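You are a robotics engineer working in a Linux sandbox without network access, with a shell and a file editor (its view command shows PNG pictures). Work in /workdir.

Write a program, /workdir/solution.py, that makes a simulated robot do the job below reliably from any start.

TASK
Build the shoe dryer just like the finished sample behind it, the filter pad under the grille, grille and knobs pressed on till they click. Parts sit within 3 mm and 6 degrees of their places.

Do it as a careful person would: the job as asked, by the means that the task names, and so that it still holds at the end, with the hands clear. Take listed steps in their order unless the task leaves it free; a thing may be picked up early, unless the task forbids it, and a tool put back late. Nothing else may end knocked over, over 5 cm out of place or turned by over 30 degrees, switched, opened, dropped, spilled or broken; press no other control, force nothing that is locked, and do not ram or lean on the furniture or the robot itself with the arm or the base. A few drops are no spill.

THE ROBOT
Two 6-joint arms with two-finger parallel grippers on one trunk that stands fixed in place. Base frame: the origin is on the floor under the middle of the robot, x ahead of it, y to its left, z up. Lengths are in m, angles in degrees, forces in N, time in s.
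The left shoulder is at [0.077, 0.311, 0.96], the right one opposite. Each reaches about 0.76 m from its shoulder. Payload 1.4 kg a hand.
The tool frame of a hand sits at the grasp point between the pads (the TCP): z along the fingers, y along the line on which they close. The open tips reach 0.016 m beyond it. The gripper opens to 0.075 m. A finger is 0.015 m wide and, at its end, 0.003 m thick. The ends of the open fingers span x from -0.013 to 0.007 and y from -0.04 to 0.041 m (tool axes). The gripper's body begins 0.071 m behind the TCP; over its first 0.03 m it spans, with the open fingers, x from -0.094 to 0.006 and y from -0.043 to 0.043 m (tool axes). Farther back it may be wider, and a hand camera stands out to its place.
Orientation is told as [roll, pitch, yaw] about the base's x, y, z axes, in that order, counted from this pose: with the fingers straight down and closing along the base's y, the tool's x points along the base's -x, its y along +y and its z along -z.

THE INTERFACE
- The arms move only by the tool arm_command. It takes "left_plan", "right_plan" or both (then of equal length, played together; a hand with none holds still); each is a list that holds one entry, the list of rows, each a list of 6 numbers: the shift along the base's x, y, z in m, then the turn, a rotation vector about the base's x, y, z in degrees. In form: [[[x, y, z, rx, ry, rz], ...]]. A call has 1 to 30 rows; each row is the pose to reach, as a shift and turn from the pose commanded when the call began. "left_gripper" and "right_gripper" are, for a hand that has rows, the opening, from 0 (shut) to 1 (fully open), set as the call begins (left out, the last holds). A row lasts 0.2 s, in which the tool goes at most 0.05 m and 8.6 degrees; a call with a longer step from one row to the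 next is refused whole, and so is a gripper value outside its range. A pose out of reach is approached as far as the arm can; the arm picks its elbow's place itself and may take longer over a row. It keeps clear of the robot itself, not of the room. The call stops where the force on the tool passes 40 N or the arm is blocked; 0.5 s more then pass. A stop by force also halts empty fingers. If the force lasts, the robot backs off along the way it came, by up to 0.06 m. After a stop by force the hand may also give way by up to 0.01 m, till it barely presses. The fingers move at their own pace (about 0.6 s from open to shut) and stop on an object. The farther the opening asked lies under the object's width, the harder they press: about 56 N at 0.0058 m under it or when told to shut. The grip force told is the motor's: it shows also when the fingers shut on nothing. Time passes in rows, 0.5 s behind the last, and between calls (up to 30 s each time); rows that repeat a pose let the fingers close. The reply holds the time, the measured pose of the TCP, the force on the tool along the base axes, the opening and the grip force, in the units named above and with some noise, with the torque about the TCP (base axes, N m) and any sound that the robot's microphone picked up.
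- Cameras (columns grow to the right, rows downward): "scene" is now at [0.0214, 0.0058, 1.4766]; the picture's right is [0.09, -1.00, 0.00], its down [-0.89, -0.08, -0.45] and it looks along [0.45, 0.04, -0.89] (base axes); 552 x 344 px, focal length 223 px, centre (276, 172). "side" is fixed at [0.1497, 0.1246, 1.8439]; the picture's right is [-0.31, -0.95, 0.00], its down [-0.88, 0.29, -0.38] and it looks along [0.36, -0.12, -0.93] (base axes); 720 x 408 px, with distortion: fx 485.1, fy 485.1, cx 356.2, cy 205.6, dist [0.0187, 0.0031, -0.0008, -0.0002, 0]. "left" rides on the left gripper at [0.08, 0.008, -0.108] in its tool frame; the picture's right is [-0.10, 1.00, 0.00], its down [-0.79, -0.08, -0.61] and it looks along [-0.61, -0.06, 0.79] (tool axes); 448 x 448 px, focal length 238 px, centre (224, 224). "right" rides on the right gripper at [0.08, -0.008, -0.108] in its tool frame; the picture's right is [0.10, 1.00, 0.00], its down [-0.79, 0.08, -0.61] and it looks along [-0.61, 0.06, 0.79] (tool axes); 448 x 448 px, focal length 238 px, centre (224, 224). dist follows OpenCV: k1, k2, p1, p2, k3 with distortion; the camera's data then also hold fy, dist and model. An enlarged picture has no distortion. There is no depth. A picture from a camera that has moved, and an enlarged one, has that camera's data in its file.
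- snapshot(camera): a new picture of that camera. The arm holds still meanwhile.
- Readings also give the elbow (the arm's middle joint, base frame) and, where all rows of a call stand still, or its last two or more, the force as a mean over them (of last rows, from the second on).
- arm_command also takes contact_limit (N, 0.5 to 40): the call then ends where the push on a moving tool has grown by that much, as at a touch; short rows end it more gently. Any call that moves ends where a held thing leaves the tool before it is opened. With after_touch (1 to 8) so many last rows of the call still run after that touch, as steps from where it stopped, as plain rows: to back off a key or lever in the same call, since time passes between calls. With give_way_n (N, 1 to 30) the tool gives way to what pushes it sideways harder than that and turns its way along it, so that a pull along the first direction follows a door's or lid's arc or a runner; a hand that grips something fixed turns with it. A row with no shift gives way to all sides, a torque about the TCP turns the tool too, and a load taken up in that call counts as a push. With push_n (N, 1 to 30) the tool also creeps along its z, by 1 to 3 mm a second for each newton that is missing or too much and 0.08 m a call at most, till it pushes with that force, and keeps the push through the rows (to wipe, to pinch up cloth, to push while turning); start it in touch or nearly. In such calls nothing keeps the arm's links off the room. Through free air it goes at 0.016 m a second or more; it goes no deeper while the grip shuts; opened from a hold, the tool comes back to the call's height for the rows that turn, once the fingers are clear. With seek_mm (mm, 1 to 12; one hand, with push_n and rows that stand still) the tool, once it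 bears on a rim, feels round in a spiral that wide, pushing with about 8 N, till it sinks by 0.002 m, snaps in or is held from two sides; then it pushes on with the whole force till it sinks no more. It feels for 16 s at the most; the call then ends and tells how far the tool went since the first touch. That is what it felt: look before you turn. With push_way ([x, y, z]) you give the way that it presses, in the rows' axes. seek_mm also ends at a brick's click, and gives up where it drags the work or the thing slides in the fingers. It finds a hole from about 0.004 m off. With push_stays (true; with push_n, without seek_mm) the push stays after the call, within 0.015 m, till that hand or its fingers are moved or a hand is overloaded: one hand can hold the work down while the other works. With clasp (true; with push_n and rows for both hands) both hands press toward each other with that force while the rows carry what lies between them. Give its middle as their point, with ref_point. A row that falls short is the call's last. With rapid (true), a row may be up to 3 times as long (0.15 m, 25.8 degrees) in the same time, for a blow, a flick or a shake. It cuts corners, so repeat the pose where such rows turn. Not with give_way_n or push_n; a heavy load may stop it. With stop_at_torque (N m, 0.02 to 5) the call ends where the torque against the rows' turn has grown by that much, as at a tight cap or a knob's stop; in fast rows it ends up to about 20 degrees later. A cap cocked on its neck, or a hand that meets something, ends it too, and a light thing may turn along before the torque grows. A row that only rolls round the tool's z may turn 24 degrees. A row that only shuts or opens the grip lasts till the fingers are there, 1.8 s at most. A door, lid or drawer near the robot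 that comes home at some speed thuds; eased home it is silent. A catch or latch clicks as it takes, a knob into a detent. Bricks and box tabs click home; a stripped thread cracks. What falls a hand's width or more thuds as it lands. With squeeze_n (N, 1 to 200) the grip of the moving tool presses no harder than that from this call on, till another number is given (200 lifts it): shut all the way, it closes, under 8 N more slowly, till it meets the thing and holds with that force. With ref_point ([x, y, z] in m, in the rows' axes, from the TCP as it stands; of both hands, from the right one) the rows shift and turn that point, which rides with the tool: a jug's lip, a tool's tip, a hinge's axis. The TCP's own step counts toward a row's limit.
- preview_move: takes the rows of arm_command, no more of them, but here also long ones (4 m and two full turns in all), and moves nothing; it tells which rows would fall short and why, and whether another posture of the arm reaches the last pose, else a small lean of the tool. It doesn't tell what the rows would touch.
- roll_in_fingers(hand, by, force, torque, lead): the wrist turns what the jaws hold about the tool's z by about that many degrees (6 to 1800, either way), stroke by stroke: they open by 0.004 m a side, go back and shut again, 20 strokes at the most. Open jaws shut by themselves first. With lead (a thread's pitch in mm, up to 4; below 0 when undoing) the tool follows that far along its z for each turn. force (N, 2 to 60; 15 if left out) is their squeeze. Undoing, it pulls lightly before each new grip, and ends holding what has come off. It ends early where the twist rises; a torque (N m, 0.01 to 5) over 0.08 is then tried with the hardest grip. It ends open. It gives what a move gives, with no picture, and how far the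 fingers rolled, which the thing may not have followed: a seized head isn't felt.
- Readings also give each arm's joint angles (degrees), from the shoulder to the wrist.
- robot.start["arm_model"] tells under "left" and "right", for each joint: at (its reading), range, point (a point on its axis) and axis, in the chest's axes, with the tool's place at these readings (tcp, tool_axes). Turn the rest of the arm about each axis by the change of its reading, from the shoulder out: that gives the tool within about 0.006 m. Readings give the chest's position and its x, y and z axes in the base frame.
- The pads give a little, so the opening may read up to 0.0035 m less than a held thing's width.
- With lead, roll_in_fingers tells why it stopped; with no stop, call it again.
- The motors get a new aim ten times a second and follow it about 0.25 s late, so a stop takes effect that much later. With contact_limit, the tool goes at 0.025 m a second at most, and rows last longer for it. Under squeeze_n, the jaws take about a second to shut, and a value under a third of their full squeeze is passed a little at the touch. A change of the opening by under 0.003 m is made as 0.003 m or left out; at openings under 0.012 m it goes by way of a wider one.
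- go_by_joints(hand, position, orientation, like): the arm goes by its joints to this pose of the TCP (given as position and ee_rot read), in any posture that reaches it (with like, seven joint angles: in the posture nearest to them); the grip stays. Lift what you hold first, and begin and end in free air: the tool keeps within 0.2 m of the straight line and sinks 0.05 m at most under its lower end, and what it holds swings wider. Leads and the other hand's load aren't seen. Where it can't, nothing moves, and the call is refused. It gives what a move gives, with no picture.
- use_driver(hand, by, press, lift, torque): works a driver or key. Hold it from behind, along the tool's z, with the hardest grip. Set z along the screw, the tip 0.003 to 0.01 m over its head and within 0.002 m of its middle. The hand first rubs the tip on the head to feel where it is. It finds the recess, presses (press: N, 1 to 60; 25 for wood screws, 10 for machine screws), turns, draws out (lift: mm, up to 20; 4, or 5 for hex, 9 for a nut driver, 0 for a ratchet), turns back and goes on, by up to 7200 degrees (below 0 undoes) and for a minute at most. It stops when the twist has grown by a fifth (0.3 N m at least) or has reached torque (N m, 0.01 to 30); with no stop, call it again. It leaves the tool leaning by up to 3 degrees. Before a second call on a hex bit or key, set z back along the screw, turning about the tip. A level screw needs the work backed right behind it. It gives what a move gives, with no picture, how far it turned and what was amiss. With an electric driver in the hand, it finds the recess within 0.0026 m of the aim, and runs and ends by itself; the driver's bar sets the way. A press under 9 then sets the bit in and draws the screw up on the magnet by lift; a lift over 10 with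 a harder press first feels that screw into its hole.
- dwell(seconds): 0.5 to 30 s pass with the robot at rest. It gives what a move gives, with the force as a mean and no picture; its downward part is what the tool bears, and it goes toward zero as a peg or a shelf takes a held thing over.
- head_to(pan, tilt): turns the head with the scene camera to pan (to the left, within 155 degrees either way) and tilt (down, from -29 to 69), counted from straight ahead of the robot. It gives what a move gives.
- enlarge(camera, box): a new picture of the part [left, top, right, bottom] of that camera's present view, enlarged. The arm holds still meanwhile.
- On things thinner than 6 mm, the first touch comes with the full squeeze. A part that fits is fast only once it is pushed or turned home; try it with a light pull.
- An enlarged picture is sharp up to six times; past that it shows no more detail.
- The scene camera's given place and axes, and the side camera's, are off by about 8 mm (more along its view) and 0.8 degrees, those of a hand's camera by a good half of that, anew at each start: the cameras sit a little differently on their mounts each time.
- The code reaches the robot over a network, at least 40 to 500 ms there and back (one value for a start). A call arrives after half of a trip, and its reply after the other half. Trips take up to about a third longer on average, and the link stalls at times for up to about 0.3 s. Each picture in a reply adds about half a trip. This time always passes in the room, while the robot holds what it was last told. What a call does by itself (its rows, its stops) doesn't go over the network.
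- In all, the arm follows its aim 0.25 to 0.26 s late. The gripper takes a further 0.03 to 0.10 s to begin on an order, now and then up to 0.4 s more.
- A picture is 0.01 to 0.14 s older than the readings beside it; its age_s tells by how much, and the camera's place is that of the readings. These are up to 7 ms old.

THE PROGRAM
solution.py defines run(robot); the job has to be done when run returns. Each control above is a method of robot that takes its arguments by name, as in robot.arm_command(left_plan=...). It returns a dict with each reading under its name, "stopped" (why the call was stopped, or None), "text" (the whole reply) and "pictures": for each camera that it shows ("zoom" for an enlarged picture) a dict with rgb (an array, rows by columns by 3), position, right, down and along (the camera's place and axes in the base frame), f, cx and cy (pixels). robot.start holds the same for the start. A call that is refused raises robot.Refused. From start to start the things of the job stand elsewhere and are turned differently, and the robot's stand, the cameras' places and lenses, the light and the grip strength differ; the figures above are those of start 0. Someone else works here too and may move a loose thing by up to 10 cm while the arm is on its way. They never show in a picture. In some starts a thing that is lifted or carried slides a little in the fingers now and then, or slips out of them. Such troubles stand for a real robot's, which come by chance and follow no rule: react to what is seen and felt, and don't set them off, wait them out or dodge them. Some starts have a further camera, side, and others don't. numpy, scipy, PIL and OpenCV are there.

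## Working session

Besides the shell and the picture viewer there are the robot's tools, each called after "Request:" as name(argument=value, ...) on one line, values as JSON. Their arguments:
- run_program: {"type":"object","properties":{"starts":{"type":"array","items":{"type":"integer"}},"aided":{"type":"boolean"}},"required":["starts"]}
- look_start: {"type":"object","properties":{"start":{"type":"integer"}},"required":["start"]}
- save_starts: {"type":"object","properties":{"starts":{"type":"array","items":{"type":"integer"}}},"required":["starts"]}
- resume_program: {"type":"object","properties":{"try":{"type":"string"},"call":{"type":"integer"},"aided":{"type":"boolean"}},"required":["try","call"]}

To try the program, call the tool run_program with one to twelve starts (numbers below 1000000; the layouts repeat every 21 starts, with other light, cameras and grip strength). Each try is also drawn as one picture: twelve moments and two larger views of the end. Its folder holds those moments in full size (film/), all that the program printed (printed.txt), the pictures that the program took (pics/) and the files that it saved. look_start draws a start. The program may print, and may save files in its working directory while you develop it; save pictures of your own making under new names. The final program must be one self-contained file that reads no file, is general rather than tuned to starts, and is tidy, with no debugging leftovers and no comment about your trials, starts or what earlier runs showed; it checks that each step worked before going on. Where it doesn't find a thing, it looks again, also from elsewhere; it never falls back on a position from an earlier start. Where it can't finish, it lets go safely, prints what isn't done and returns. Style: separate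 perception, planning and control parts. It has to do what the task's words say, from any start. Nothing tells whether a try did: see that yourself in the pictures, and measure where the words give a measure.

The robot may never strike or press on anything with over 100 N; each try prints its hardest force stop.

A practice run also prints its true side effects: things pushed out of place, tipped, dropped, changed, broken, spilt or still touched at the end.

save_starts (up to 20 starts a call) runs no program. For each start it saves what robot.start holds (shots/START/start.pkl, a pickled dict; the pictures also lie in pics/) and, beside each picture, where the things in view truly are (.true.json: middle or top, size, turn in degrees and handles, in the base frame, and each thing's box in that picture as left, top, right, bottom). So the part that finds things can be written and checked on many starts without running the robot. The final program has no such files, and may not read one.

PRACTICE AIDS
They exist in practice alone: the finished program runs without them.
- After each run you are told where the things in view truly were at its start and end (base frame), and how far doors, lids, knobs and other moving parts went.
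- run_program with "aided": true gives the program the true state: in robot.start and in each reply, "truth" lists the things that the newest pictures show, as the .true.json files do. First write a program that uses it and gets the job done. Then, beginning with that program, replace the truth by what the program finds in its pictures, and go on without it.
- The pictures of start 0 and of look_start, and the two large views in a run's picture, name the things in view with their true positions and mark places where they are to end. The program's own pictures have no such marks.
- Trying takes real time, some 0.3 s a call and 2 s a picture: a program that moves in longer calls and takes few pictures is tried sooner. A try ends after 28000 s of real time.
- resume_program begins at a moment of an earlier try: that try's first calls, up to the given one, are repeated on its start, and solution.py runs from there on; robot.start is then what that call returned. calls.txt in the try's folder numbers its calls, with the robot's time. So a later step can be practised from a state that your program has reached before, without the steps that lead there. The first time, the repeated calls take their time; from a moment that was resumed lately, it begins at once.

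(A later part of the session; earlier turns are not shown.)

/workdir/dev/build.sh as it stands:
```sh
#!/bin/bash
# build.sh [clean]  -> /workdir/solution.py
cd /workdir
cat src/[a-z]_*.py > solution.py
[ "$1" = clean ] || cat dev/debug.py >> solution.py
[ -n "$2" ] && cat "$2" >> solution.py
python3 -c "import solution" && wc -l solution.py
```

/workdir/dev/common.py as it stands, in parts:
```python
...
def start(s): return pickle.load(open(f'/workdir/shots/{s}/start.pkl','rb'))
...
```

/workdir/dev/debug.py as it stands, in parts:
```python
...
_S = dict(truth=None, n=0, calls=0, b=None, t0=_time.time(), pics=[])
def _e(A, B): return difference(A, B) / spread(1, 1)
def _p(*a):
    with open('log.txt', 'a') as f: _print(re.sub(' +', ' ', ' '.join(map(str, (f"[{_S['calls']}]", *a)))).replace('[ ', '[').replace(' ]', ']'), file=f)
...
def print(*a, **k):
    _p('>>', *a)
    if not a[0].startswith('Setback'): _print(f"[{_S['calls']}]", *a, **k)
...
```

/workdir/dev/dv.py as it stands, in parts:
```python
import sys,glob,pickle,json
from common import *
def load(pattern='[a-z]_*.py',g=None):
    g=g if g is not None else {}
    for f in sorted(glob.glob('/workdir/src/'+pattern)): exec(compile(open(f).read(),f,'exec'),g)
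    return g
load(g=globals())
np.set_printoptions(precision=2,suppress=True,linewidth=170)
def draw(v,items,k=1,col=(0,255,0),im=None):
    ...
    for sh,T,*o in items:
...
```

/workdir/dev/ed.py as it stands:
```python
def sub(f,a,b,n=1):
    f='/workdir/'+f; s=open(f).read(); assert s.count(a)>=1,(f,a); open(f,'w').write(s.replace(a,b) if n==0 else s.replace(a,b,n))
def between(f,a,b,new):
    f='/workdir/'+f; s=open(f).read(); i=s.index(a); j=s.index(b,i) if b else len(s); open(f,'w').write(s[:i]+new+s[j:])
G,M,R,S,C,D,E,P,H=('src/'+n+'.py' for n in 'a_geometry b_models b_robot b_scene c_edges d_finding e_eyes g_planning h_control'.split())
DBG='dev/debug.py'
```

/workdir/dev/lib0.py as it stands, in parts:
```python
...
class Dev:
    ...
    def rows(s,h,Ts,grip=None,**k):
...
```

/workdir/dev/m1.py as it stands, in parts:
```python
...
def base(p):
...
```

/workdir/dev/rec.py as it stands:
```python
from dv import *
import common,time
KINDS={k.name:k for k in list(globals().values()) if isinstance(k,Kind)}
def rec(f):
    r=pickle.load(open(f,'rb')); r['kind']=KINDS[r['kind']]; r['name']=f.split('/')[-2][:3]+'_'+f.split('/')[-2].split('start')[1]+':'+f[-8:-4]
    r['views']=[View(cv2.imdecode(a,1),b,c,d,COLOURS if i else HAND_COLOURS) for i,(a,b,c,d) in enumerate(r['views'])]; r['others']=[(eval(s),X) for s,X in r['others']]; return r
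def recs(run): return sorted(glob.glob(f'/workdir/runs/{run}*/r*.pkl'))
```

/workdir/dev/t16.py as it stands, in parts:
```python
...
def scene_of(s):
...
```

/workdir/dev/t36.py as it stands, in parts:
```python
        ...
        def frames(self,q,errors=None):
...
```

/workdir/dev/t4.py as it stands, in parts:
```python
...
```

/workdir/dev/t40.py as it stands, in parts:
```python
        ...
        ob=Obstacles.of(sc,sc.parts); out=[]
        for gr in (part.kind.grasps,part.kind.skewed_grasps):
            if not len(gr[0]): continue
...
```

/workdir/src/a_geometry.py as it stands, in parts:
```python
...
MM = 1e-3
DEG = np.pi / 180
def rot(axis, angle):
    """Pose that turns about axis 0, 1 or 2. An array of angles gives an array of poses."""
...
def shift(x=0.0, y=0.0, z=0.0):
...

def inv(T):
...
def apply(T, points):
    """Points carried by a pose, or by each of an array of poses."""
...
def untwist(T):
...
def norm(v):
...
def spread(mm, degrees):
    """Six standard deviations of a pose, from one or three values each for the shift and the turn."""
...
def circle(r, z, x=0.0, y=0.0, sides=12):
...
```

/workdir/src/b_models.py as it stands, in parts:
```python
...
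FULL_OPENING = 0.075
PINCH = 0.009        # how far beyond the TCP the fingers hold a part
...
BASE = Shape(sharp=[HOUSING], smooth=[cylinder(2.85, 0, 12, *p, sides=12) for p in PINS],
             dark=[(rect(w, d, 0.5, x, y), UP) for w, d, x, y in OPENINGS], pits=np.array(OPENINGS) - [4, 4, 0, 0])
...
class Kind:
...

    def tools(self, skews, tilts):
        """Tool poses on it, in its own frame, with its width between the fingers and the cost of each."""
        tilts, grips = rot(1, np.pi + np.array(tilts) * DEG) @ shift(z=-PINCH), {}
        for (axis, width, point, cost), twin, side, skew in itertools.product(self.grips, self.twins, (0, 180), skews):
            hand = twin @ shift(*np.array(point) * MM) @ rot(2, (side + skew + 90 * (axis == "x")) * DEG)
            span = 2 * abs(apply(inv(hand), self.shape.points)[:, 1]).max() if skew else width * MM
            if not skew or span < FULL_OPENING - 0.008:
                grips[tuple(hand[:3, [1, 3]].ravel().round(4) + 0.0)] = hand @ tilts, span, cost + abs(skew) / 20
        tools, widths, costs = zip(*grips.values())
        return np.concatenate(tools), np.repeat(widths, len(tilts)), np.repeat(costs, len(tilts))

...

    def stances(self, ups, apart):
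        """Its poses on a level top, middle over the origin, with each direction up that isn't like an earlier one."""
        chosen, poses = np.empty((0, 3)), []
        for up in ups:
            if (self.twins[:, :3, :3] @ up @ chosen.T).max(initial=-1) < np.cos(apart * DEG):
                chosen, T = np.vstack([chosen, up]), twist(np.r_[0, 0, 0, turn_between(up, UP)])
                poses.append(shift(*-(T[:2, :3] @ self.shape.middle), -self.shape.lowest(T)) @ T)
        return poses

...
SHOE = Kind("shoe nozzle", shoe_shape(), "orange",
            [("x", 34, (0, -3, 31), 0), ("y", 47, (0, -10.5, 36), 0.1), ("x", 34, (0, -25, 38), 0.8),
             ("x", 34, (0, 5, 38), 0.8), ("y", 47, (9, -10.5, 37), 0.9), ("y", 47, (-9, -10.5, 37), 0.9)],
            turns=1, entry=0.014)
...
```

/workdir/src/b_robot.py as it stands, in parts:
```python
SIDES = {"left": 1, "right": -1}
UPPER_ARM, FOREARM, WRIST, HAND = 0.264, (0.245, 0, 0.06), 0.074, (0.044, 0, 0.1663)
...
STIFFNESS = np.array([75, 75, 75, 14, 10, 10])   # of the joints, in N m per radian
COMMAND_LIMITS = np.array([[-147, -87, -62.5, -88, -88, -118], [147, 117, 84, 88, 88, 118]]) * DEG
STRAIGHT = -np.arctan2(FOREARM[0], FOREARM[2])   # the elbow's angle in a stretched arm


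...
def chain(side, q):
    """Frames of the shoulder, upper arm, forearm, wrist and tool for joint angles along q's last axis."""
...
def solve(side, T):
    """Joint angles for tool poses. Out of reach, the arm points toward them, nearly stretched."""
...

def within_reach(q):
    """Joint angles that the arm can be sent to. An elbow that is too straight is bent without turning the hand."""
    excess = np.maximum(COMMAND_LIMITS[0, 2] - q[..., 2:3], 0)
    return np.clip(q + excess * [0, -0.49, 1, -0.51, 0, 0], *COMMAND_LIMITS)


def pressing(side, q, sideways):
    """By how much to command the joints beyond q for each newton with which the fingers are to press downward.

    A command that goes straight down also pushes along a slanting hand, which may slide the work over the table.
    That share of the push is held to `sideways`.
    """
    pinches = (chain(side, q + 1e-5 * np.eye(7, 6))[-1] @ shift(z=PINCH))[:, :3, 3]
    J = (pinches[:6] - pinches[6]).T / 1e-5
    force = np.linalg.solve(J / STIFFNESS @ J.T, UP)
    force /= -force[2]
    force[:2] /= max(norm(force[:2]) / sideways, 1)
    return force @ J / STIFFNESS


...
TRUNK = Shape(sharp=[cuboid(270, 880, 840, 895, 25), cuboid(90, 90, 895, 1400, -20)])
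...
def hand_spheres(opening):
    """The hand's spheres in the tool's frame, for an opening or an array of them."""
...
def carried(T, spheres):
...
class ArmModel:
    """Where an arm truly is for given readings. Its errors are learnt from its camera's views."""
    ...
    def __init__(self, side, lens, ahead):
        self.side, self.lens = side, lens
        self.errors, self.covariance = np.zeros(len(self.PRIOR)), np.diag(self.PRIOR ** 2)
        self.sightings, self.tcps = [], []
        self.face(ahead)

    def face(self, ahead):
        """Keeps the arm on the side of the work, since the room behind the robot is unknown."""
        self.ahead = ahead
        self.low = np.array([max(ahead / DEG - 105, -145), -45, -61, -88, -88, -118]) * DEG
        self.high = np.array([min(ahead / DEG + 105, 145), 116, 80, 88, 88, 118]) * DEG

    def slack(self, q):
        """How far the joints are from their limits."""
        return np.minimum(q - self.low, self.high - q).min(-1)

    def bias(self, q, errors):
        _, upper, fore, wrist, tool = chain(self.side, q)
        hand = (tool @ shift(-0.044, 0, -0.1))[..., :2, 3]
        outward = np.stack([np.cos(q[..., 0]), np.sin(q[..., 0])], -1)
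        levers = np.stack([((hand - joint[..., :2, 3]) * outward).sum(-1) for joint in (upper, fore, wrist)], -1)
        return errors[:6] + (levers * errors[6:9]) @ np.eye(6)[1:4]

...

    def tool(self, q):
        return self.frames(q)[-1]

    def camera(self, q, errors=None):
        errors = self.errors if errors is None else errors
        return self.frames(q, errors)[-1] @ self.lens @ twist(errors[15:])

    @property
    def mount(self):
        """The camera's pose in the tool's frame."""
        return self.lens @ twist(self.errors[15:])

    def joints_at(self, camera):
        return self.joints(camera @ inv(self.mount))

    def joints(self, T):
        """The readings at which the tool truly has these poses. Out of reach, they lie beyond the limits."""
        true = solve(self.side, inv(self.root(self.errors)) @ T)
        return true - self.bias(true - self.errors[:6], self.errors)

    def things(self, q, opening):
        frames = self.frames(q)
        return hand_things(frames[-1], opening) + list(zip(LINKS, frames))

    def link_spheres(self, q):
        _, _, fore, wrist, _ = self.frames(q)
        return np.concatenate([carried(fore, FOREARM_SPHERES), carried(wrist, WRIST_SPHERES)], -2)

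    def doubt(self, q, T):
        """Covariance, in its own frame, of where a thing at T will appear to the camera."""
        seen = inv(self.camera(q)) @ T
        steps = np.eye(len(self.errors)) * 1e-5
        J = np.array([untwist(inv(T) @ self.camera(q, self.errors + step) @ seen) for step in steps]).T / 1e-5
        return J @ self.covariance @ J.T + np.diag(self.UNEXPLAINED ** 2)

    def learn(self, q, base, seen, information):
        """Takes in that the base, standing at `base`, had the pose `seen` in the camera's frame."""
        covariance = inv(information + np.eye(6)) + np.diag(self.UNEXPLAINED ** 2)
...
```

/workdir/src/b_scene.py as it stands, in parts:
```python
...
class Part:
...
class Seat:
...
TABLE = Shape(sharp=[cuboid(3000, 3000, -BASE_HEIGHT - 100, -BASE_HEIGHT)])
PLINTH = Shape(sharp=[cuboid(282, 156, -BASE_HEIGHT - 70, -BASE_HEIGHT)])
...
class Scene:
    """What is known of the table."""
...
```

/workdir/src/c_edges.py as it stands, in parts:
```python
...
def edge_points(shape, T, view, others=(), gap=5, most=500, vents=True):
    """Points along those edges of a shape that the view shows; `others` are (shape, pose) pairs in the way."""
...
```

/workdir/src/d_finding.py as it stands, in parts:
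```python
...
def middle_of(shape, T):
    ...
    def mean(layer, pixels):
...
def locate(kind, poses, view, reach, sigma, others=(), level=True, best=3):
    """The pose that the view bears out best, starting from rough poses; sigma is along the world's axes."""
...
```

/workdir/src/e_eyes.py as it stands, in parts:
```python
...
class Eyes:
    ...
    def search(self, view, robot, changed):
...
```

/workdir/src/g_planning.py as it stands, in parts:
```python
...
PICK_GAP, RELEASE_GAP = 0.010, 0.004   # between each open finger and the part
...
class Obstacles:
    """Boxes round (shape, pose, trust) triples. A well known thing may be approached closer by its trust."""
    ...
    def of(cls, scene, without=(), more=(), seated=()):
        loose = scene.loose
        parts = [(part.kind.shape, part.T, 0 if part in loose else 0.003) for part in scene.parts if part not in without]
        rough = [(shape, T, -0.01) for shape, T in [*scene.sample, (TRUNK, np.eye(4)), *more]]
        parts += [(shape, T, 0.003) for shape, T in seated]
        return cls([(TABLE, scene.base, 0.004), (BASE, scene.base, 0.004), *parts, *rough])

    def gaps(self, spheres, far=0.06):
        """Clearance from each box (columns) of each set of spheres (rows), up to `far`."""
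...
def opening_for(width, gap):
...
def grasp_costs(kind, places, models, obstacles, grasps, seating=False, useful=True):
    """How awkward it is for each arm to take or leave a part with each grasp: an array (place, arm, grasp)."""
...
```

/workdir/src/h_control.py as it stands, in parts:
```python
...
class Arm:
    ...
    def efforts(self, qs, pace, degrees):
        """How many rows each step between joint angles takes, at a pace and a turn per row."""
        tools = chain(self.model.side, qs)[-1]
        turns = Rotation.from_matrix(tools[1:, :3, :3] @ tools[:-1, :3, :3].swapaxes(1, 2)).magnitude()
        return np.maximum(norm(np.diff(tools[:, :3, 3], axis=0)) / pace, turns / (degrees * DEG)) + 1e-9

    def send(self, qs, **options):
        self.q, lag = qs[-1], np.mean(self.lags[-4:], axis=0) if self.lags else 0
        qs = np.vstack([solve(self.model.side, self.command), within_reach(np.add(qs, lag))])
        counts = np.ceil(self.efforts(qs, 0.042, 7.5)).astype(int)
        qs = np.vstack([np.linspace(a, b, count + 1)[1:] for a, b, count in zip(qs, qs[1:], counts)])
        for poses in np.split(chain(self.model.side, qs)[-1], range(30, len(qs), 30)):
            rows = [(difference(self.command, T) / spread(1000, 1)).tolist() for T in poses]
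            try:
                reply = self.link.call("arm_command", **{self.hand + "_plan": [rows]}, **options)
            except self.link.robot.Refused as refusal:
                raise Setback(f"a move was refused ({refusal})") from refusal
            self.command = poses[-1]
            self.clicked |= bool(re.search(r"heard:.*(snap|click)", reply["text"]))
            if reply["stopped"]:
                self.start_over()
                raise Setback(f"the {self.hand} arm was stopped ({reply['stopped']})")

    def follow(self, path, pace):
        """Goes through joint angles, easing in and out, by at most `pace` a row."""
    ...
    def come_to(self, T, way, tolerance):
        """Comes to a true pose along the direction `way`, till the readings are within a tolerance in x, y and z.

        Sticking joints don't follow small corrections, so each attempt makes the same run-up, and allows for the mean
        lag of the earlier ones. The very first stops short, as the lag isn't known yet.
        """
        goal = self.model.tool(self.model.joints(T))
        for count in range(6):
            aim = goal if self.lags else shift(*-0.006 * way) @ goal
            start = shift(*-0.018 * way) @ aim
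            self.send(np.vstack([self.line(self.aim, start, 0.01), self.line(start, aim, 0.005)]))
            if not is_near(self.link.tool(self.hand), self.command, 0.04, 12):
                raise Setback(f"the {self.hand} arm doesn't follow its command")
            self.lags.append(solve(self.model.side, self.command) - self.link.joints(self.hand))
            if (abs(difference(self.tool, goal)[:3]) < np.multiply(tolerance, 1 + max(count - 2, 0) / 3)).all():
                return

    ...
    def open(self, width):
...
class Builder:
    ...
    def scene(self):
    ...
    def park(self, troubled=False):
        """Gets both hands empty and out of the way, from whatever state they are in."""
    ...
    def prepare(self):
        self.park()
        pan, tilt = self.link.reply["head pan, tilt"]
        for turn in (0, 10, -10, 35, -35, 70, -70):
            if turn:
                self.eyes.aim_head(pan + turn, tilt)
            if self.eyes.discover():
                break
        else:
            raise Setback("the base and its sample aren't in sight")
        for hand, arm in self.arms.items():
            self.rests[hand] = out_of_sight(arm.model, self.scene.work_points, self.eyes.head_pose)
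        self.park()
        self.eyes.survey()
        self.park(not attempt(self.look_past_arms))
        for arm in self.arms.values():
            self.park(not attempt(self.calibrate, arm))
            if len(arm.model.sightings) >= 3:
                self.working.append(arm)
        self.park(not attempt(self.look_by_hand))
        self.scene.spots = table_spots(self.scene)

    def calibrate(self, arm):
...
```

View /workdir/v/a.png

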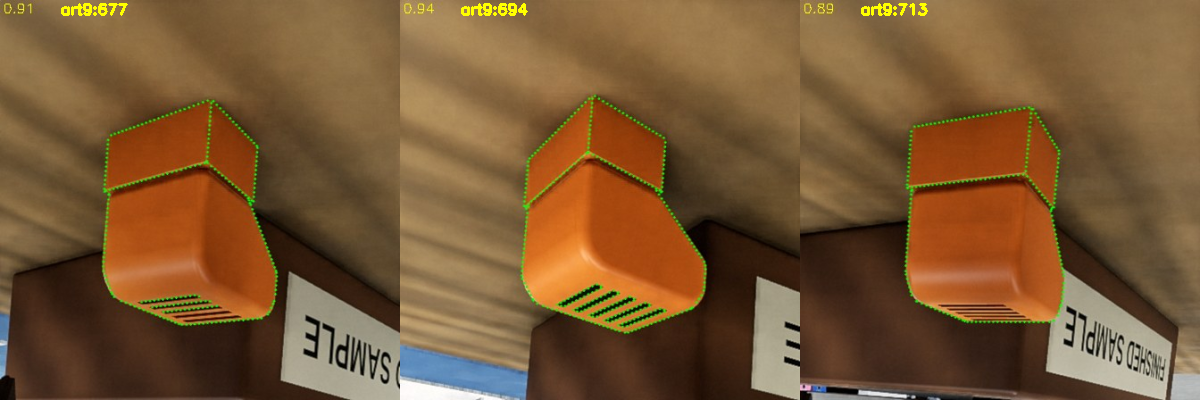

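```bash
cd /workdir/dev && cat > t42.py <<'EOF'
from rec import *
import re
np.set_printoptions(precision=1,suppress=True,linewidth=200)
def tl(T): return round(np.degrees(np.arccos(-T[2,2]))*(1 if T[2,0]<=0 else -1))
def scene_from(run,call):
    r=rec(f'/workdir/runs/{run}/r{call:04d}.pkl'); O=r['others']; i=[k for k,(s,X) in enumerate(O) if s is PLINTH][0]; j=[k for k,(s,X) in enumerate(O) if s is BASE][0]
    K={id(k.shape):k for k in KINDS.values()}; B=O[j][1]; sc=Scene(B,O[i:]); sc.parts=[Part(K[id(s)],X) for s,X in O[j+1:i]]
    for s,X in O[i+2:]:
        seat=Seat(K[id(s)],inv(O[i][1])@X); sc.seats.append(seat)
        for p in sc.parts:
            if p.kind is seat.kind and norm(p.T[:3,3]-(B@seat.place)[:3,3])<.005: seat.part=p
    part=Part(r['kind'],r['T']); sc.parts.append(part); M=[]
    for h,e in re.findall(r'calib (left|right) \d+ res \[.*?\] \[(.*?)\]',open(f'/workdir/runs/{run}/log.txt').read()):
        m=ArmModel(SIDES[h],np.eye(4),np.arctan2(B[1,1],B[0,1])); m.errors=np.array(e.split(),float)*np.r_[[DEG]*9,spread(1,1),spread(1,1)]; M.append(m)
    return sc,M,part
if __name__=='__main__':
    sc,M,part=scene_from('027_start9',677); print(part.T[:3,3]*1000,np.degrees(np.arctan2(part.T[1,0],part.T[0,0])),untwist(inv(sc.base)@part.T)/spread(1,1))
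    for name,ob in (('none',Obstacles([(TABLE,sc.base,.004)])),('all',Obstacles.of(sc,[part]))):
      for gr in (SHOE.grasps,SHOE.skewed_grasps):
        c=grasp_costs(SHOE,part.T[None],M,ob,gr)[0]; a,g=np.nonzero(np.isfinite(c)); o=np.argsort(c[a,g])[:5]
        for i in o:
            T=part.T@gr[0][g[i]]; print(name,'LR'[a[i]],tl(T),'yaw',round(np.degrees(np.arctan2(T[1,2],T[0,2]))),round(gr[1][g[i]]*1000),round(c[a[i],g[i]],1),(gr[0][g[i]]@shift(z=PINCH))[:3,3]*1000,np.degrees(M[a[i]].joints(T)), (Obstacles.of(sc,[part]).gaps(carried(T,hand_spheres(opening_for(gr[1][g[i]],PICK_GAP)))[None])[0]*1000).round()[[0,1,-30,-29,-28,-27,-26,-25,-24]], int(Obstacles.of(sc,[part]).gaps(carried(T,hand_spheres(opening_for(gr[1][g[i]],PICK_GAP)))[None])[0].argmin()))
        print()
    from t16 import scene_of
    s2,_=scene_of(9); print([untwist(inv(s2.base)@p.T)/spread(1,1) for p in s2.parts if p.kind is SHOE], s2.base[:3,3])
EOF
OMP_NUM_THREADS=1 python3 t42.py
```

```text
[ 741.1 -113.   741.2] 176.0541332267135 [195.3 208.5 -50.   -0.    0.  -94.1]
none R 55 yaw -4 47 0.3 [  0.  -10.5  36. ] [ 21.9  73.  -42.8   1.4 -20.6  12.1] [18. 24. 60. 60. 60. -8. 11. 60. 39.] 23
none R 55 yaw -4 47 0.7 [  9.  -10.5  37. ] [ 22.3  70.1 -37.   -1.4 -20.9  12.4] [19. 23. 60. 60. 60. -3. 17. 60. 46.] 23
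none R 50 yaw -4 47 0.8 [  9.  -10.5  37. ] [ 21.8  74.3 -49.1  11.5 -19.1  13.7] [32. 23. 60. 60. 60. -4. 11. 60. 39.] 23
none R 55 yaw -4 47 0.9 [ -9.  -10.5  37. ] [ 21.6  76.3 -49.8   5.  -20.3  11.9] [19. 25. 60. 60. 60. -9.  6. 60. 33.] 23
none R 60 yaw -4 47 1.4 [ -9.  -10.5  37. ] [ 22.   72.8 -38.6  -7.7 -21.9  10.4] [ 5. 25. 60. 60. 60. -8. 11. 60. 39.] 23

none R 52 yaw 12 55 0.6 [ -0.  -10.5  36. ] [ 18.7  71.8 -41.8   2.   -4.8   0.7] [26. 60. 60. 60. 60. -6. 16. 60. 44.] 23
none R 55 yaw 12 55 0.7 [  0.  -10.5  36. ] [ 18.7  69.7 -35.2  -5.4  -5.1   0.5] [18. 60. 60. 60. 60. -6. 20. 60. 49.] 23
none R 58 yaw 12 55 0.9 [ -0.  -10.5  36. ] [ 18.8  68.3 -29.9 -12.3  -5.3   0.3] [10. 60. 60. 60. 60. -6. 24. 60. 54.] 23
none R 49 yaw 12 55 0.9 [  0.  -10.5  36. ] [ 18.6  75.2 -50.6  10.5  -4.6   0.8] [32. 60. 60. 60. 60. -6. 11. 60. 39.] 23
none R 52 yaw 26 58 1.0 [  0.  -10.5  36. ] [ 16.   72.4 -43.    3.    8.3  -9.7] [26. 60. 60. 60. 60.  3. 26. 60. 56.] 23


all R 55 yaw 44 64 1.4 [ 0. -3. 31.] [ 11.7  75.8 -47.8   5.7  26.4 -23.5] [13. 60. 60. 60. 60. 19. 47. 60. 60.] 0
all R 55 yaw 38 58 1.5 [ -0.  -10.5  36. ] [ 13.5  73.1 -42.9   1.4  20.3 -18.1] [18. 60. 60. 60. 60. 11. 40. 60. 60.] 23
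all R 52 yaw 26 67 1.5 [  9.  -10.5  37. ] [ 16.3  69.3 -36.9  -0.1   8.1  -9.5] [27. 60. 60. 60. 60. 11. 34. 60. 60.] 23
all R 55 yaw 26 67 1.5 [  9.  -10.5  37. ] [ 16.1  67.5 -31.   -7.2   8.5  -9.1] [19. 60. 60. 60. 60. 11. 39. 60. 60.] 23
all R 49 yaw 26 67 1.5 [  9.  -10.5  37. ] [ 16.4  71.9 -44.3   7.7   7.6  -9.8] [33. 60. 60. 60. 60. 11. 29. 60. 58.] 23

[array([203.7, 197.9, -50. ,  -0. ,  -0. , -95. ]), array([-156.4, -165.2,  -50. ,    0. ,    0. ,  -62. ])] [0.5 0.1 0.8]
```

```bash
cd /workdir/dev && cat > t43.py <<'EOF'
from rec import *
ims=[]
for n in (677,694,713):
    r=rec(f'/workdir/runs/027_start9/r{n:04d}.pkl'); v=r['views'][0]; k=r['kind']
    F=locate(k,[r['T']],v,.015,spread([2.5,2.5,1.2],[.6,.6,4]),r['others'],best=1)
    t=min((t for t in r['truth'] if t['name']==k.name),key=lambda t:norm(np.array(t['centre'])-F.T[:3,3]))
    v.T=shift(*(apply(inv(r['W']),np.array([t['centre']]))[0]-middle_of(k.shape,F.T)))@v.T
    P=[X for s,X in r['others'] if s is PLINTH][0]; im=v.rgb.copy()
    for p in edge_points(PLINTH,P,v,gap=4,most=3000).pixels: cv2.circle(im,tuple(p.round().astype(int)),1,(0,255,0),-1)
    ims.append(np.clip((im/255.)**.6*255,0,255).astype(np.uint8))
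cv2.imwrite('/workdir/v/a.png',np.hstack(ims)[...,::-1])
EOF
python3 t43.py; cat t7.py | head -30
```

```text
from t4 import *
import sys
def std_seats():
    S=lambda k,p,z,u=None:Seat(k,shift(p[0]*MM,p[1]*MM,z*MM),u)
    pad=S(PAD,WELL,-20);d=[S(k,p,-20) for k,p in zip((LONG_DUCT,LONG_DUCT,SHORT_DUCT,SHORT_DUCT),DUCT_SOCKETS)]
    n=[S(k,p,z,u) for k,p,z,u in zip((SHOE,SHOE,MITTEN,MITTEN),DUCT_SOCKETS,(100,100,60,60),d)]
    return [pad,S(GRILLE,WELL,0,pad),S(HEAT_KNOB,PINS[0],1),S(TIMER_KNOB,PINS[1],1),S(CEDAR,SLOT,-20),d[2],d[3],n[2],n[3],d[0],d[1],n[0],n[1]]
```

View /workdir/v/a.png

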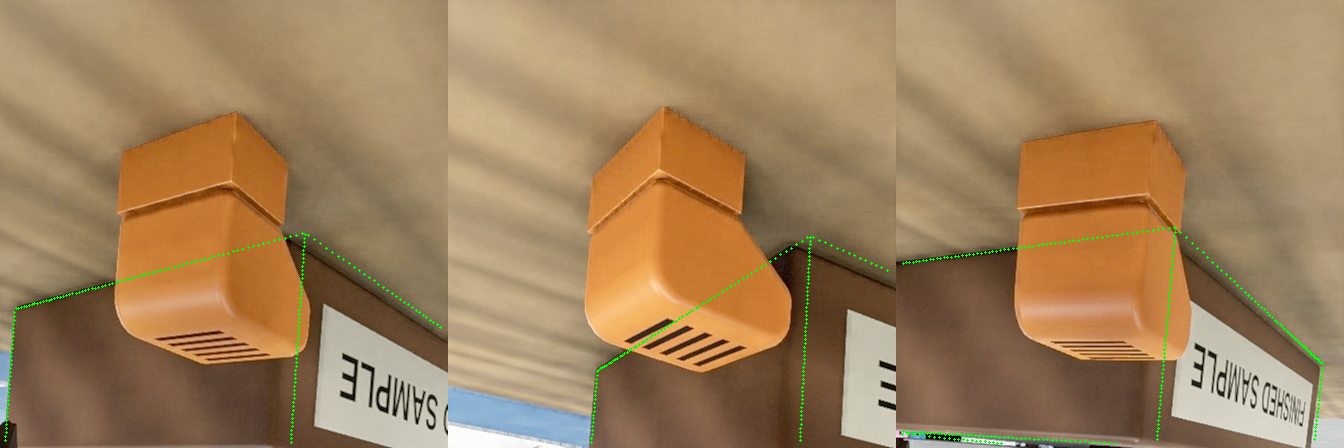

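```bash
cd /workdir/dev && cat > t39.py <<'EOF'
from dv import *
import re
np.set_printoptions(precision=1,suppress=True,linewidth=200)
U=np.r_[[DEG]*9,spread(1,1),spread(1,1)]; rows={}
for f in sorted(glob.glob('/workdir/runs/02[478]*/log.txt')):
    s=open(f).read(); a=lambda t:np.array(t.split(),float); n=int(re.search(r'start(\d+)',f)[1])
    b=re.search(r'\] base \[(.*?)\]',s); t=re.search(r'true base\? \[(.*?)\]',s)
    if not(b and t): continue
    d=a(b[1])-a(t[1])
    for m in re.finditer(r'calib (left|right) \d+ res \[(.*?)\] \[(.*?)\]',s):
        h=m[1]; M=ArmModel(SIDES[h],np.eye(4),0); M.errors=a(m[3])*U
        for sag in (1,0):
          e=M.errors.copy(); e[6:9]*=sag
          for sw in (-20,0,20):
            for k in ((30,-10,70),(40,-20,70),(40,0,50),(30,0,50),(50,-20,50),(45,-15,60)):
              q=np.array([sw*M.side,*k,0,0])*DEG
              rows.setdefault((sag,sw,k),[]).append((M.frames(q,e)[-1][:3,3]-chain(M.side,q)[-1][:3,3])*1000-d)
R=[]
for k,v in rows.items():
    v=np.array(v); p=v.reshape(-1,2,3).mean(1); R.append((norm(p.std(0)[:2]),k,v.mean(0),v.std(0),p.std(0),abs(p).max(0)))
for r in sorted(R,key=lambda r:r[0])[:12]: print(*r[1:])
EOF
python3 t39.py
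```

```text
(1, 0, (30, 0, 50)) [-2.9  0.1  0. ] [2.9 2.2 2.2] [1.2 1.5 1.1] [5.8 3.  2.3]
(1, 0, (45, -15, 60)) [-2.9  0.1  0.7] [3.  2.3 1. ] [1.3 1.4 0.6] [5.6 3.1 1.8]
(1, 0, (40, -20, 70)) [-2.6  0.1  0.7] [2.8 2.1 1. ] [1.3 1.5 0.5] [5.1 3.  1.8]
(1, 0, (40, 0, 50)) [-3.1  0.1  1. ] [3.  2.2 0.9] [1.3 1.5 0.6] [6.  3.  2.1]
(1, 0, (30, -10, 70)) [-2.5  0.1  0.9] [2.7 2.  0.9] [1.2 1.6 0.6] [5.  2.9 2. ]
(0, 0, (30, 0, 50)) [-2.7  0.1  1.4] [3.  2.2 2.6] [1.4 1.5 1.2] [5.7 3.  4.4]
(1, 0, (50, -20, 50)) [-3.2  0.  -0.4] [3.2 2.6 2.6] [1.4 1.5 1.2] [5.9 3.3 1.9]
(0, 0, (45, -15, 60)) [-2.4  0.1  2.2] [3.1 2.3 1.5] [1.4 1.4 0.7] [5.5 3.1 4.2]
(0, 0, (40, -20, 70)) [-2.4  0.1  2.2] [3.  2.1 1.4] [1.5 1.5 0.7] [5. 3. 4.]
(0, 0, (40, 0, 50)) [-2.6  0.1  2.2] [3.1 2.2 1.3] [1.4 1.5 0.7] [5.9 3.  3.8]
(0, 0, (30, -10, 70)) [-2.4  0.1  2.1] [2.8 2.  1.2] [1.4 1.6 0.7] [5.  2.9 3.4]
(0, 0, (50, -20, 50)) [-2.6  0.   1.5] [3.4 2.6 3.1] [1.5 1.5 1.5] [5.7 3.3 5.6]
```

```bash
cd /workdir && cat > dev/x1.py <<'EOF'


def run(robot):
    b = Builder(robot); _S['b'] = b; b.park(); arm = b.arms['right']; L = b.link; COMMAND_LIMITS[0, 2] = -76 * DEG
    def show(tag):
        r = L.reply; _p(tag, 'cmd', solve(-1, arm.command) / DEG, 'got', L.joints('right') / DEG, r['right_joint angles'][3], 'F', r['right_ft_force'], 'e', _e(arm.command, L.tool('right')))
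    Q = lambda lean, elbow, pitch=20: np.array([-30, lean - (elbow + 64) / 2, elbow, pitch - lean + (elbow + 64) / 2 - elbow, 0, 0]) * DEG
    for lean, pitch in ((72, 30),):
        arm.follow([Q(lean, -40, pitch)], .03); show('at')
        for elbow in (-45, -50, -55, -58, -60, -62, -64, -66, -68, -70, -72, -60, -50, -70, -50):
            try: arm.send([Q(lean, elbow, pitch)] * 3)
            except Setback as s: _p(s)
            show(f'{lean} {elbow}')
EOF
dev/build.sh dbg dev/x1.py
```

```text
2624 solution.py
```

Request:
run_program(starts=[26,33])

```text
start 26: the program ran to its end; ended at 32 s after 18 calls; force stops 0; side effects: none; picture: runs/029_start26/film.png
truly, at the start (base frame, m): long duct middle [0.705, 0.023, 0.807], turned -23.0 degrees; long duct middle [0.589, -0.271, 0.807], turned 8.0 degrees; short duct middle [0.581, 0.153, 0.787], turned -2.0 degrees; short duct middle [0.361, -0.432, 0.787], turned -110.0 degrees; shoe nozzle middle [0.419, -0.137, 0.763], turned 161.0 degrees; shoe nozzle middle [0.57, 0.336, 0.763], turned -40.0 degrees; mitten nozzle middle [0.623, 0.228, 0.769], turned 160.0 degrees; mitten nozzle middle [0.431, -0.469, 0.769], turned -160.0 degrees; filter pad middle [0.483, -0.297, 0.749], turned 39.0 degrees; cedar block middle [0.372, -0.325, 0.762], turned -143.0 degrees; filter grille middle [0.409, -0.016, 0.746], turned 6.0 degrees; heat knob middle [0.482, 0.232, 0.749], turned -113.0 degrees; timer knob middle [0.484, -0.366, 0.749], turned 54.0 degrees; dryer base middle [0.57, -0.07, 0.771], turned -90.0 degrees
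truly, at the end (base frame, m): long duct middle [0.705, 0.023, 0.807], turned -23.0 degrees; long duct middle [0.589, -0.271, 0.807], turned 8.0 degrees; short duct middle [0.581, 0.153, 0.787], turned -2.0 degrees; short duct middle [0.361, -0.432, 0.787], turned -110.0 degrees; shoe nozzle middle [0.419, -0.137, 0.763], turned 161.0 degrees; shoe nozzle middle [0.57, 0.336, 0.763], turned -40.0 degrees; mitten nozzle middle [0.623, 0.228, 0.769], turned 160.0 degrees; mitten nozzle middle [0.431, -0.469, 0.769], turned -160.0 degrees; filter pad middle [0.483, -0.297, 0.749], turned 39.0 degrees; cedar block middle [0.372, -0.325, 0.762], turned -143.0 degrees; filter grille middle [0.409, -0.016, 0.746], turned 6.0 degrees; heat knob middle [0.482, 0.232, 0.749], turned -113.0 degrees; timer knob middle [0.484, -0.366, 0.749], turned 54.0 degrees

start 33: the program ran to its end; ended at 37 s after 18 calls; force stops 0; side effects: none; picture: runs/029_start33/film.png
truly, at the start (base frame, m): long duct middle [0.468, 0.264, 0.807], turned 179.0 degrees; long duct middle [0.692, -0.334, 0.807], turned -168.0 degrees; short duct middle [0.589, 0.246, 0.787], turned -45.0 degrees; short duct middle [0.553, -0.336, 0.787], turned -11.0 degrees; shoe nozzle middle [0.419, -0.167, 0.763], turned -55.0 degrees; shoe nozzle middle [0.499, -0.021, 0.763], turned -49.0 degrees; mitten nozzle middle [0.736, 0.128, 0.769], turned -46.0 degrees; mitten nozzle middle [0.514, -0.542, 0.769], turned 108.0 degrees; filter pad middle [0.501, -0.119, 0.749], turned -67.0 degrees; cedar block middle [0.492, -0.31, 0.762], turned 98.0 degrees; filter grille middle [0.604, 0.092, 0.746], turned 97.0 degrees; heat knob middle [0.456, 0.157, 0.749], turned -67.0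 degrees; timer knob middle [0.448, -0.422, 0.749], turned -70.0 degrees; dryer base middle [0.62, -0.12, 0.771], turned -90.0 degrees
truly, at the end (base frame, m): long duct middle [0.468, 0.264, 0.807], turned 179.0 degrees; long duct middle [0.692, -0.334, 0.807], turned -168.0 degrees; short duct middle [0.589, 0.246, 0.787], turned -45.0 degrees; short duct middle [0.553, -0.336, 0.787], turned -11.0 degrees; shoe nozzle middle [0.419, -0.167, 0.763], turned -55.0 degrees; shoe nozzle middle [0.499, -0.021, 0.763], turned -49.0 degrees; mitten nozzle middle [0.736, 0.128, 0.769], turned -46.0 degrees; mitten nozzle middle [0.514, -0.542, 0.769], turned 108.0 degrees; filter pad middle [0.501, -0.119, 0.749], turned -67.0 degrees; cedar block middle [0.492, -0.31, 0.762], turned 98.0 degrees; filter grille middle [0.604, 0.092, 0.746], turned 97.0 degrees; heat knob middle [0.456, 0.157, 0.749], turned -67.0 degrees; timer knob middle [0.448, -0.422, 0.749], turned -70.0 degrees
```

```bash
cd /workdir && for r in 029_start26 029_start33; do cut -c1-190 runs/$r/log.txt; done
```

```text
[3] at cmd [-30. 60. -40. 10. 0. -0.] got [-30.2 59.7 -39.5 10.1 0.1 -0.] 50.7 F [-2.2, 1.3, 0.5] e [-2.3 -0.8 -0.4 0.2 0.3 -0.1]
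[4] 72 -45 cmd [-30. 62.5 -45. 12.5 -0. 0.] got [-30.1 61.8 -43.6 11.7 -0. 0.] 46.6 F [-2.9, 2.7, -0.2] e [-1.5 -0.1 0.9 -0.1 -0.2 -0.1]
[5] 72 -50 cmd [-30. 65. -50. 15. 0. -0.] got [-30. 64. -48.2 13.9 -0.1 0.] 41.6 F [-1.8, 0.6, 0.3] e [-1.4 0.1 1.6 -0.2 -0.3 -0.1]
[6] 72 -55 cmd [-30. 67.5 -55. 17.5 0. -0.] got [-30.1 66.8 -54.2 16.9 0.1 -0.] 35.8 F [-2.4, 0.0, -0.6] e [-0.4 -0.6 3.4 -0.2 -0.3 -0.]
[7] 72 -58 cmd [-30. 69. -58. 19. 0. -0.] got [-30.1 68.3 -56.8 18.3 -0. 0.] 33.4 F [-1.6, 1.3, 0.4] e [-0.9 -0.4 1.6 -0.1 -0.2 -0.1]
[8] 72 -60 cmd [-30. 70. -60. 20. -0. 0.] got [-30.1 69. -58.4 19.1 0.1 -0.] 31.6 F [-1.2, -0.4, -1.0] e [-0.9 -0.3 2.7 -0.2 -0.3 -0.]
[9] 72 -62 cmd [-30. 71. -62. 21. -0. 0.] got [-30.1 70. -60.6 20.4 0.1 -0.] 29.2 F [0.9, -0.3, 0.7] e [-1. -0.4 4. -0.2 -0.3 -0.]
[10] 72 -64 cmd [-30. 72. -64. 22. 0. -0.] got [-30.1 70.7 -61.9 21. 0. -0.] 28.4 F [-1.1, -0.5, 0.0] e [-1.2 0.1 2.9 -0.1 -0.2 -0.]
[11] 72 -66 cmd [-30. 73. -66. 23. -0. 0.] got [-30.1 72.7 -65.9 22.9 0.1 -0.] 24.5 F [0.7, -0.4, 0.3] e [-0.1 -0.7 3.3 -0.2 -0.3 -0.]
[12] 72 -68 cmd [-30. 74. -68. 24. -0. 0.] got [-30.1 72.7 -65.8 22.9 0.1 -0.] 24.5 F [1.6, -1.8, 0.8] e [-0.7 -0.3 3.2 -0.2 -0.3 -0.]
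[13] 72 -70 cmd [-30. 75. -70. 25. 0. -0.] got [-30.1 74.7 -69.7 25. 0.1 -0.] 21.0 F [2.4, -1.0, -0.1] e [-0.9 -0.5 0.6 0. 0.1 -0.]
[14] 72 -72 cmd [-30. 75.6 -71.2 25.6 0. -0.] got [-30.1 74.7 -69.5 24.9 0.1 -0.] 21.0 F [2.3, -1.1, -1.1] e [-1.3 -0.3 0.5 0. 0.1 -0.]
[15] 72 -60 cmd [-30. 70. -60. 20. -0. 0.] got [-30.1 68.3 -56.9 18.2 0. -0.] 33.3 F [-7.1, 3.6, -1.1] e [-1.6 0.3 1.7 -0.2 -0.3 -0.]
[16] 72 -50 cmd [-30. 65. -50. 15. 0. -0.] got [-30. 64.7 -47.2 13.7 0. -0.] 42.7 F [-5.0, 2.8, -0.4] e [-3.9 2.1 -13.8 0.6 1. -0.]
[17] 72 -70 cmd [-30. 75. -70. 25. 0. -0.] got [-30.1 74. -66.4 23.6 0.1 -0.] 23.2 F [4.4, -2.9, -0.3] e [-3.1 0.8 -10.7 0.6 1. -0.]
[18] 72 -50 cmd [-30. 65. -50. 15. 0. -0.] got [-30.1 63.6 -47.8 13.8 0. -0.] 42.4 F [-7.7, 4.3, -1.4] e [-1.9 0.5 3.7 -0.2 -0.3 -0.]
[3] at cmd [-30. 60. -40. 10. 0. -0.] got [-30.2 59.5 -39.7 10.5 0.2 -0.] 50.3 F [-2.1, 1.0, 1.0] e [-2.6 -0.8 2. 0.2 0.2 -0.]
[4] 72 -45 cmd [-30. 62.5 -45. 12.5 -0. 0.] got [-30.2 61.8 -44.2 12.2 0.2 -0.] 45.8 F [-2.0, 2.1, -0.5] e [-2. -1. 2.3 0. -0.1 -0.]
[5] 72 -50 cmd [-30. 65. -50. 15. 0. -0.] got [-30.2 64.6 -50. 15.2 0.2 -0.] 39.8 F [-2.4, 1.2, 0.4] e [-0.9 -1.6 4.7 -0.1 -0.3 -0.]
[6] 72 -55 cmd [-30. 67.5 -55. 17.5 0. -0.] got [-30.2 67.3 -55.4 17.8 0.2 0.] 34.8 F [-0.5, -0.5, -0.1] e [-0.6 -1.8 4.6 -0.1 -0.3 -0.]
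[7] 72 -58 cmd [-30. 69. -58. 19. 0. -0.] got [-30.2 69. -58.8 19.6 0.2 -0.] 31.4 F [-1.8, 1.1, -0.5] e [-0.6 -1.8 4. -0. -0.2 -0.]
[8] 72 -60 cmd [-30. 70. -60. 20. -0. 0.] got [-30.4 70. -60.6 20.2 0.4 -0.1] 29.3 F [6.3, -4.5, -0.3] e [-0.9 -3.3 4.2 -0.1 -0.4 0.1]
[9] 72 -62 cmd [-30. 71. -62. 21. -0. 0.] got [-30.2 71.2 -62.9 21.6 0.3 -0.1] 27.4 F [0.8, -1.3, 0.4] e [-0.7 -1.8 2.6 0. -0.1 0.1]
[10] 72 -64 cmd [-30. 72. -64. 22. 0. -0.] got [-30.2 71.9 -64.2 22.3 0.3 -0.] 25.8 F [1.6, -1.2, 0.0] e [-0.9 -1.3 2.6 0. -0.1 0.1]
[11] 72 -66 cmd [-30. 73. -66. 23. -0. 0.] got [-30.2 73.6 -67.7 24.1 0.3 -0.1] 22.5 F [3.0, -1.0, -0.5] e [-0.8 -1.6 2.4 0.1 -0.1 0.1]
[12] 72 -68 cmd [-30. 74. -68. 24. -0. 0.] got [-30.2 74.7 -69.7 25.3 0.3 -0.] 21.1 F [2.5, -1.8, -0.4] e [-1.3 -1. 0.5 0.2 0.2 0.1]
[13] 72 -70 cmd [-30. 75. -70. 25. 0. -0.] got [-30.2 75.4 -71.2 26. 0.3 -0.] 19.0 F [0.3, -0.7, 0.4] e [-1.2 -0.9 0.9 0.2 0.1 0.1]
[14] 72 -72 cmd [-30. 75.6 -71.2 25.6 0. -0.] got [-30.2 75.3 -71. 25.9 0.3 -0.] 19.0 F [1.6, -0.8, 0.6] e [-1.6 -0.7 0.8 0.2 0.1 0.1]
[15] 72 -60 cmd [-30. 70. -60. 20. -0. 0.] got [-30.2 67.8 -58.1 18. 0.3 -0.] 31.8 F [-6.7, 4.9, -0.4] e [1.5 -2.5 18.2 -1.1 -2. 0.1]
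[16] 72 -50 cmd [-30. 65. -50. 15. 0. -0.] got [-30.2 64.8 -48.4 14.3 0.3 -0.] 41.7 F [-5.8, 3.4, -2.1] e [-3. -0.1 -7.5 0.4 0.6 0.1]
[17] 72 -70 cmd [-30. 75. -70. 25. 0. -0.] got [-30.2 76.8 -71.2 27. 0.4 -0.1] 17.7 F [1.2, -1.0, -0.6] e [-4.9 1. -19.1 1.4 2.2 0.2]
[18] 72 -50 cmd [-30. 65. -50. 15. 0. -0.] got [-30.2 62.2 -47.5 12.5 0.3 -0.] 42.4 F [-5.4, 3.5, -0.9] e [0.9 -2.1 21.8 -1.3 -2.5 0.1]
```

```bash
cd /workdir/dev && cat > e1.py <<'EOF'
from ed import *
sub(R,'''COMMAND_LIMITS = np.array([[-147, -87, -62.5, -88, -88, -118], [147, 117, 84, 88, 88, 118]]) * DEG
STRAIGHT = -np.arctan2(FOREARM[0], FOREARM[2])   # the elbow's angle in a stretched arm
''','''COMMAND_LIMITS = np.array([[-147, -87, -70, -88, -88, -118], [147, 117, 84, 88, 88, 118]]) * DEG
STRAIGHT = -np.arctan2(FOREARM[0], FOREARM[2])   # the elbow's angle in a stretched arm
STRETCHED = UPPER_ARM + norm(np.array(FOREARM))  # its length from shoulder to wrist
''')
between(R,'def within_reach(q):','def pressing(','')
sub(R,'''        self.sightings, self.tcps = [], []
''','''        self.sightings, self.tcps = [], []
        self.outset = np.zeros(2)   # by how much the true wrist lies farther out than the joints' errors explain
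''')
sub(R,"-45, -61, -88, -88, -118]) * DEG","-45, -69, -88, -88, -118]) * DEG")
between(R,'    def slack(self, q):','    def bias(','''    @property
    def drift(self):
        """How far a hand that hangs straight ahead is off its reading. Mostly, that is the error of the world frame."""
        q = np.array([0, 30, -10, 70, 0, 0]) * DEG
        return (self.tool(q) - chain(self.side, q)[-1])[:2, 3]

    def outset_at(self, q):
        return np.cos(q[..., 0]) * self.outset[0] + np.sin(q[..., 0]) * self.outset[1]

    def slack(self, q):
        """How far the joints are from their limits. A millimetre of reach that is left counts as a degree."""
        spare = STRETCHED * (1 - np.cos((q[..., 2] + self.errors[2] - STRAIGHT) / 2))
        spare = spare - np.maximum(self.outset_at(q), 0.5 * MM)
        return np.minimum(np.minimum(q - self.low, self.high - q).min(-1), spare / MM * DEG)

    def within_reach(self, q):
        """Joint angles that the arm can be sent to. An elbow that is too straight is bent without turning the hand."""
        least_bend = 2 * np.arccos(1 - np.maximum(self.outset_at(q) - 3 * MM, 0) / STRETCHED)
        least = np.maximum(STRAIGHT + least_bend - self.errors[2], COMMAND_LIMITS[0, 2])
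        excess = np.maximum(least - q[..., 2], 0)
        return np.clip(q + excess[..., None] * [0, -0.49, 1, -0.51, 0, 0], *COMMAND_LIMITS)

''')
sub(H,"within_reach(np.add(qs, lag))","self.model.within_reach(np.add(qs, lag))")
sub(H,'''        """How many rows each step between joint angles takes, at a pace and a turn per row."""''','''        """How many rows each step between joint angles takes, at a pace and a turn per row.

        A nearly stretched arm swings if its elbow moves fast, though the hand's way is short.
        """''')
sub(H,'''        return np.maximum(norm(np.diff(tools[:, :3, 3], axis=0)) / pace, turns / (degrees * DEG)) + 1e-9
''','''        bending = abs(np.diff(np.log(np.maximum(qs[:, 2] - STRAIGHT, 5 * DEG))))
        ways = norm(np.diff(tools[:, :3, 3], axis=0))
        return np.max([ways / pace, turns / (degrees * DEG), bending / (0.025 * degrees)], axis=0) + 1e-9
''')
sub(H,"goal = self.model.tool(self.model.joints(T))","goal = self.model.tool(self.model.within_reach(self.model.joints(T)))")
sub(H,'''                self.working.append(arm)
''','''                self.working.append(arm)
        for arm in self.working:
            arm.model.outset = arm.model.errors[9:11] - np.mean([other.model.drift for other in self.working], axis=0)
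''')
sub(P,'''        rough = [(shape, T, -0.01) for shape, T in [*scene.sample, (TRUNK, np.eye(4)), *more]]
        parts += [(shape, T, 0.003) for shape, T in seated]
''','''        parts += [(shape, T, 0.003) for shape, T in seated] + [(shape, T, 0) for shape, T in scene.sample]
        rough = [(shape, T, -0.01) for shape, T in [(TRUNK, np.eye(4)), *more]]
''')
between(M,'    def tools(self, skews, tilts):','    def stances(','''    def tools(self, skews, tilts, pinch=PINCH):
        """Tool poses on it, in its own frame, with its width between the fingers and the cost of each."""
        tilts, grips = rot(1, np.pi + np.array(tilts) * DEG) @ shift(z=-pinch), {}
        for (axis, width, point, cost), twin, side, skew in itertools.product(self.grips, self.twins, (0, 180), skews):
            hand = twin @ shift(*np.array(point) * MM) @ rot(2, (side + skew + 90 * (axis == "x")) * DEG)
            ahead, aside, _ = apply(inv(hand), self.shape.skin).T
            span = 2 * abs(aside[ahead < 0.02]).max() if skew else width * MM
            if not skew or span < FULL_OPENING - 0.008:
                grips[tuple(hand[:3, [1, 3]].ravel().round(4) + 0.0)] = hand @ tilts, span, cost + abs(skew) / 20
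        tools, widths, costs = zip(*grips.values())
        costs = np.repeat(costs, len(tilts)) + (pinch - PINCH) / 0.003
        return np.concatenate(tools), np.repeat(widths, len(tilts)), costs

    @cached_property
    def grasps(self):
        return self.tools([0], range(0, 360, 5))

    @cached_property
    def far_grasps(self):
        """Grasps that are askew or shallow: only good for fetching it from where no other reaches."""
        skews = [-42, -30, -16, 0, 16, 30, 42] if self.turns <= 2 else [0]
        sets = [self.tools(skews, range(-70, -15, 3)), self.tools(skews, range(-70, -39, 2), PINCH + 0.005)]
        return tuple(map(np.concatenate, zip(*sets)))

''')
sub(P,"kind.skewed_grasps","kind.far_grasps")
EOF
python3 e1.py; grep -n "within_reach\|skewed" ../src/*.py | cut -c1-170; cat t4.py dv.py | head -40
```

```text
../src/b_robot.py:140:    def within_reach(self, q):
../src/g_planning.py:147:    skewed: bool = False
../src/g_planning.py:160:def first_move(scene, models, part, seat, ignoring=(), avoid=None, skewed=False):
../src/g_planning.py:163:    grasps = kind.far_grasps if skewed else kind.grasps
../src/g_planning.py:189:    return Move(total.min(), part, arm, grasps[0][g], grasps[1][g], places[p], seat if p < seated else None, skewed)
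../src/g_planning.py:237:                move = first_move(scene, models, part, None, skewed=True)
../src/g_planning.py:287:def squared(hold, grasp, skewed):
../src/g_planning.py:289:    if skewed:
../src/h_control.py:51:        qs = np.vstack([solve(self.model.side, self.command), self.model.within_reach(np.add(qs, lag))])
../src/h_control.py:91:        goal = self.model.tool(self.model.within_reach(self.model.joints(T)))
../src/h_control.py:310:        hold = squared(inv(arm.tool) @ part.T, move.grasp, move.skewed)
../src/h_control.py:312:        if not (0.4 if move.skewed else 0.7) * move.width - 0.002 < arm.opening < move.width + 0.004:
../src/h_control.py:319:        self.check_hold(range(-45, 46, 9) if move.skewed else (0,))
from t2 import *
import time
KINDS={k.name:k for k in (LONG_DUCT,SHORT_DUCT,SHOE,MITTEN,PAD,CEDAR,GRILLE,HEAT_KNOB,TIMER_KNOB)}
if __name__=='__main__':
  for k in KINDS.values(): print(k.name,[inv(r)[:3,2].round(2).tolist() for r in k.rests])
  for s,rgb,f,c,T,B,items in pickle.load(open('survey.pkl','rb')):
    v=View(rgb,f,c,T);t0=time.time()
    top=v.image[grown(silhouette(v,[(Shape([cuboid(240,110,-1,0)]),B)]),-2)>0];w=np.median(top,0);v=View(np.clip(rgb*(w.mean()/w),0,255).astype(np.uint8),f,c,T)
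    region=silhouette(v,[(Shape([cuboid(1200,480,-51,-50,0,-10)]),B)])&~silhouette(v,[(BASE,B)])
    F=find_parts(v,[KINDS[i[0]] for i in items],region,[.74],[(BASE,B)])
    print(s,round(time.time()-t0,1),len(F))
    for x in F:
        e=min((norm(middle_of(x.kind.shape,x.T)-middle_of(x.kind.shape,P))*1000,min(norm(difference(x.T@t,P)[3:]) for t in x.kind.twins)/DEG) for n,P,q in items if n==x.kind.name)
        if x.score<.85 or e[0]>3 or (e[1]>4 and x.kind.turns<3): print('    ',x.kind.name,round(x.score,2),round(x.fit.quality,2),np.round(e,1),x.T[:3,3],round(x.T[2,2],2))
import sys,glob,pickle,json
from common import *
def load(pattern='[a-z]_*.py',g=None):
    g=g if g is not None else {}
    for f in sorted(glob.glob('/workdir/src/'+pattern)): exec(compile(open(f).read(),f,'exec'),g)
    return g
load(g=globals())
np.set_printoptions(precision=2,suppress=True,linewidth=170)
def draw(v,items,k=1,col=(0,255,0),im=None):
    im=cv2.resize(v.rgb,None,fx=k,fy=k,interpolation=cv2.INTER_CUBIC) if im is None else im
    for sh,T,*o in items:
        for p in edge_points(sh,T,v,o[0] if o else (),gap=3.5,most=4000).pixels: cv2.circle(im,tuple(((p+.5)*k*16-8).astype(int)),10,col,-1,cv2.LINE_AA,4)
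    return im
```

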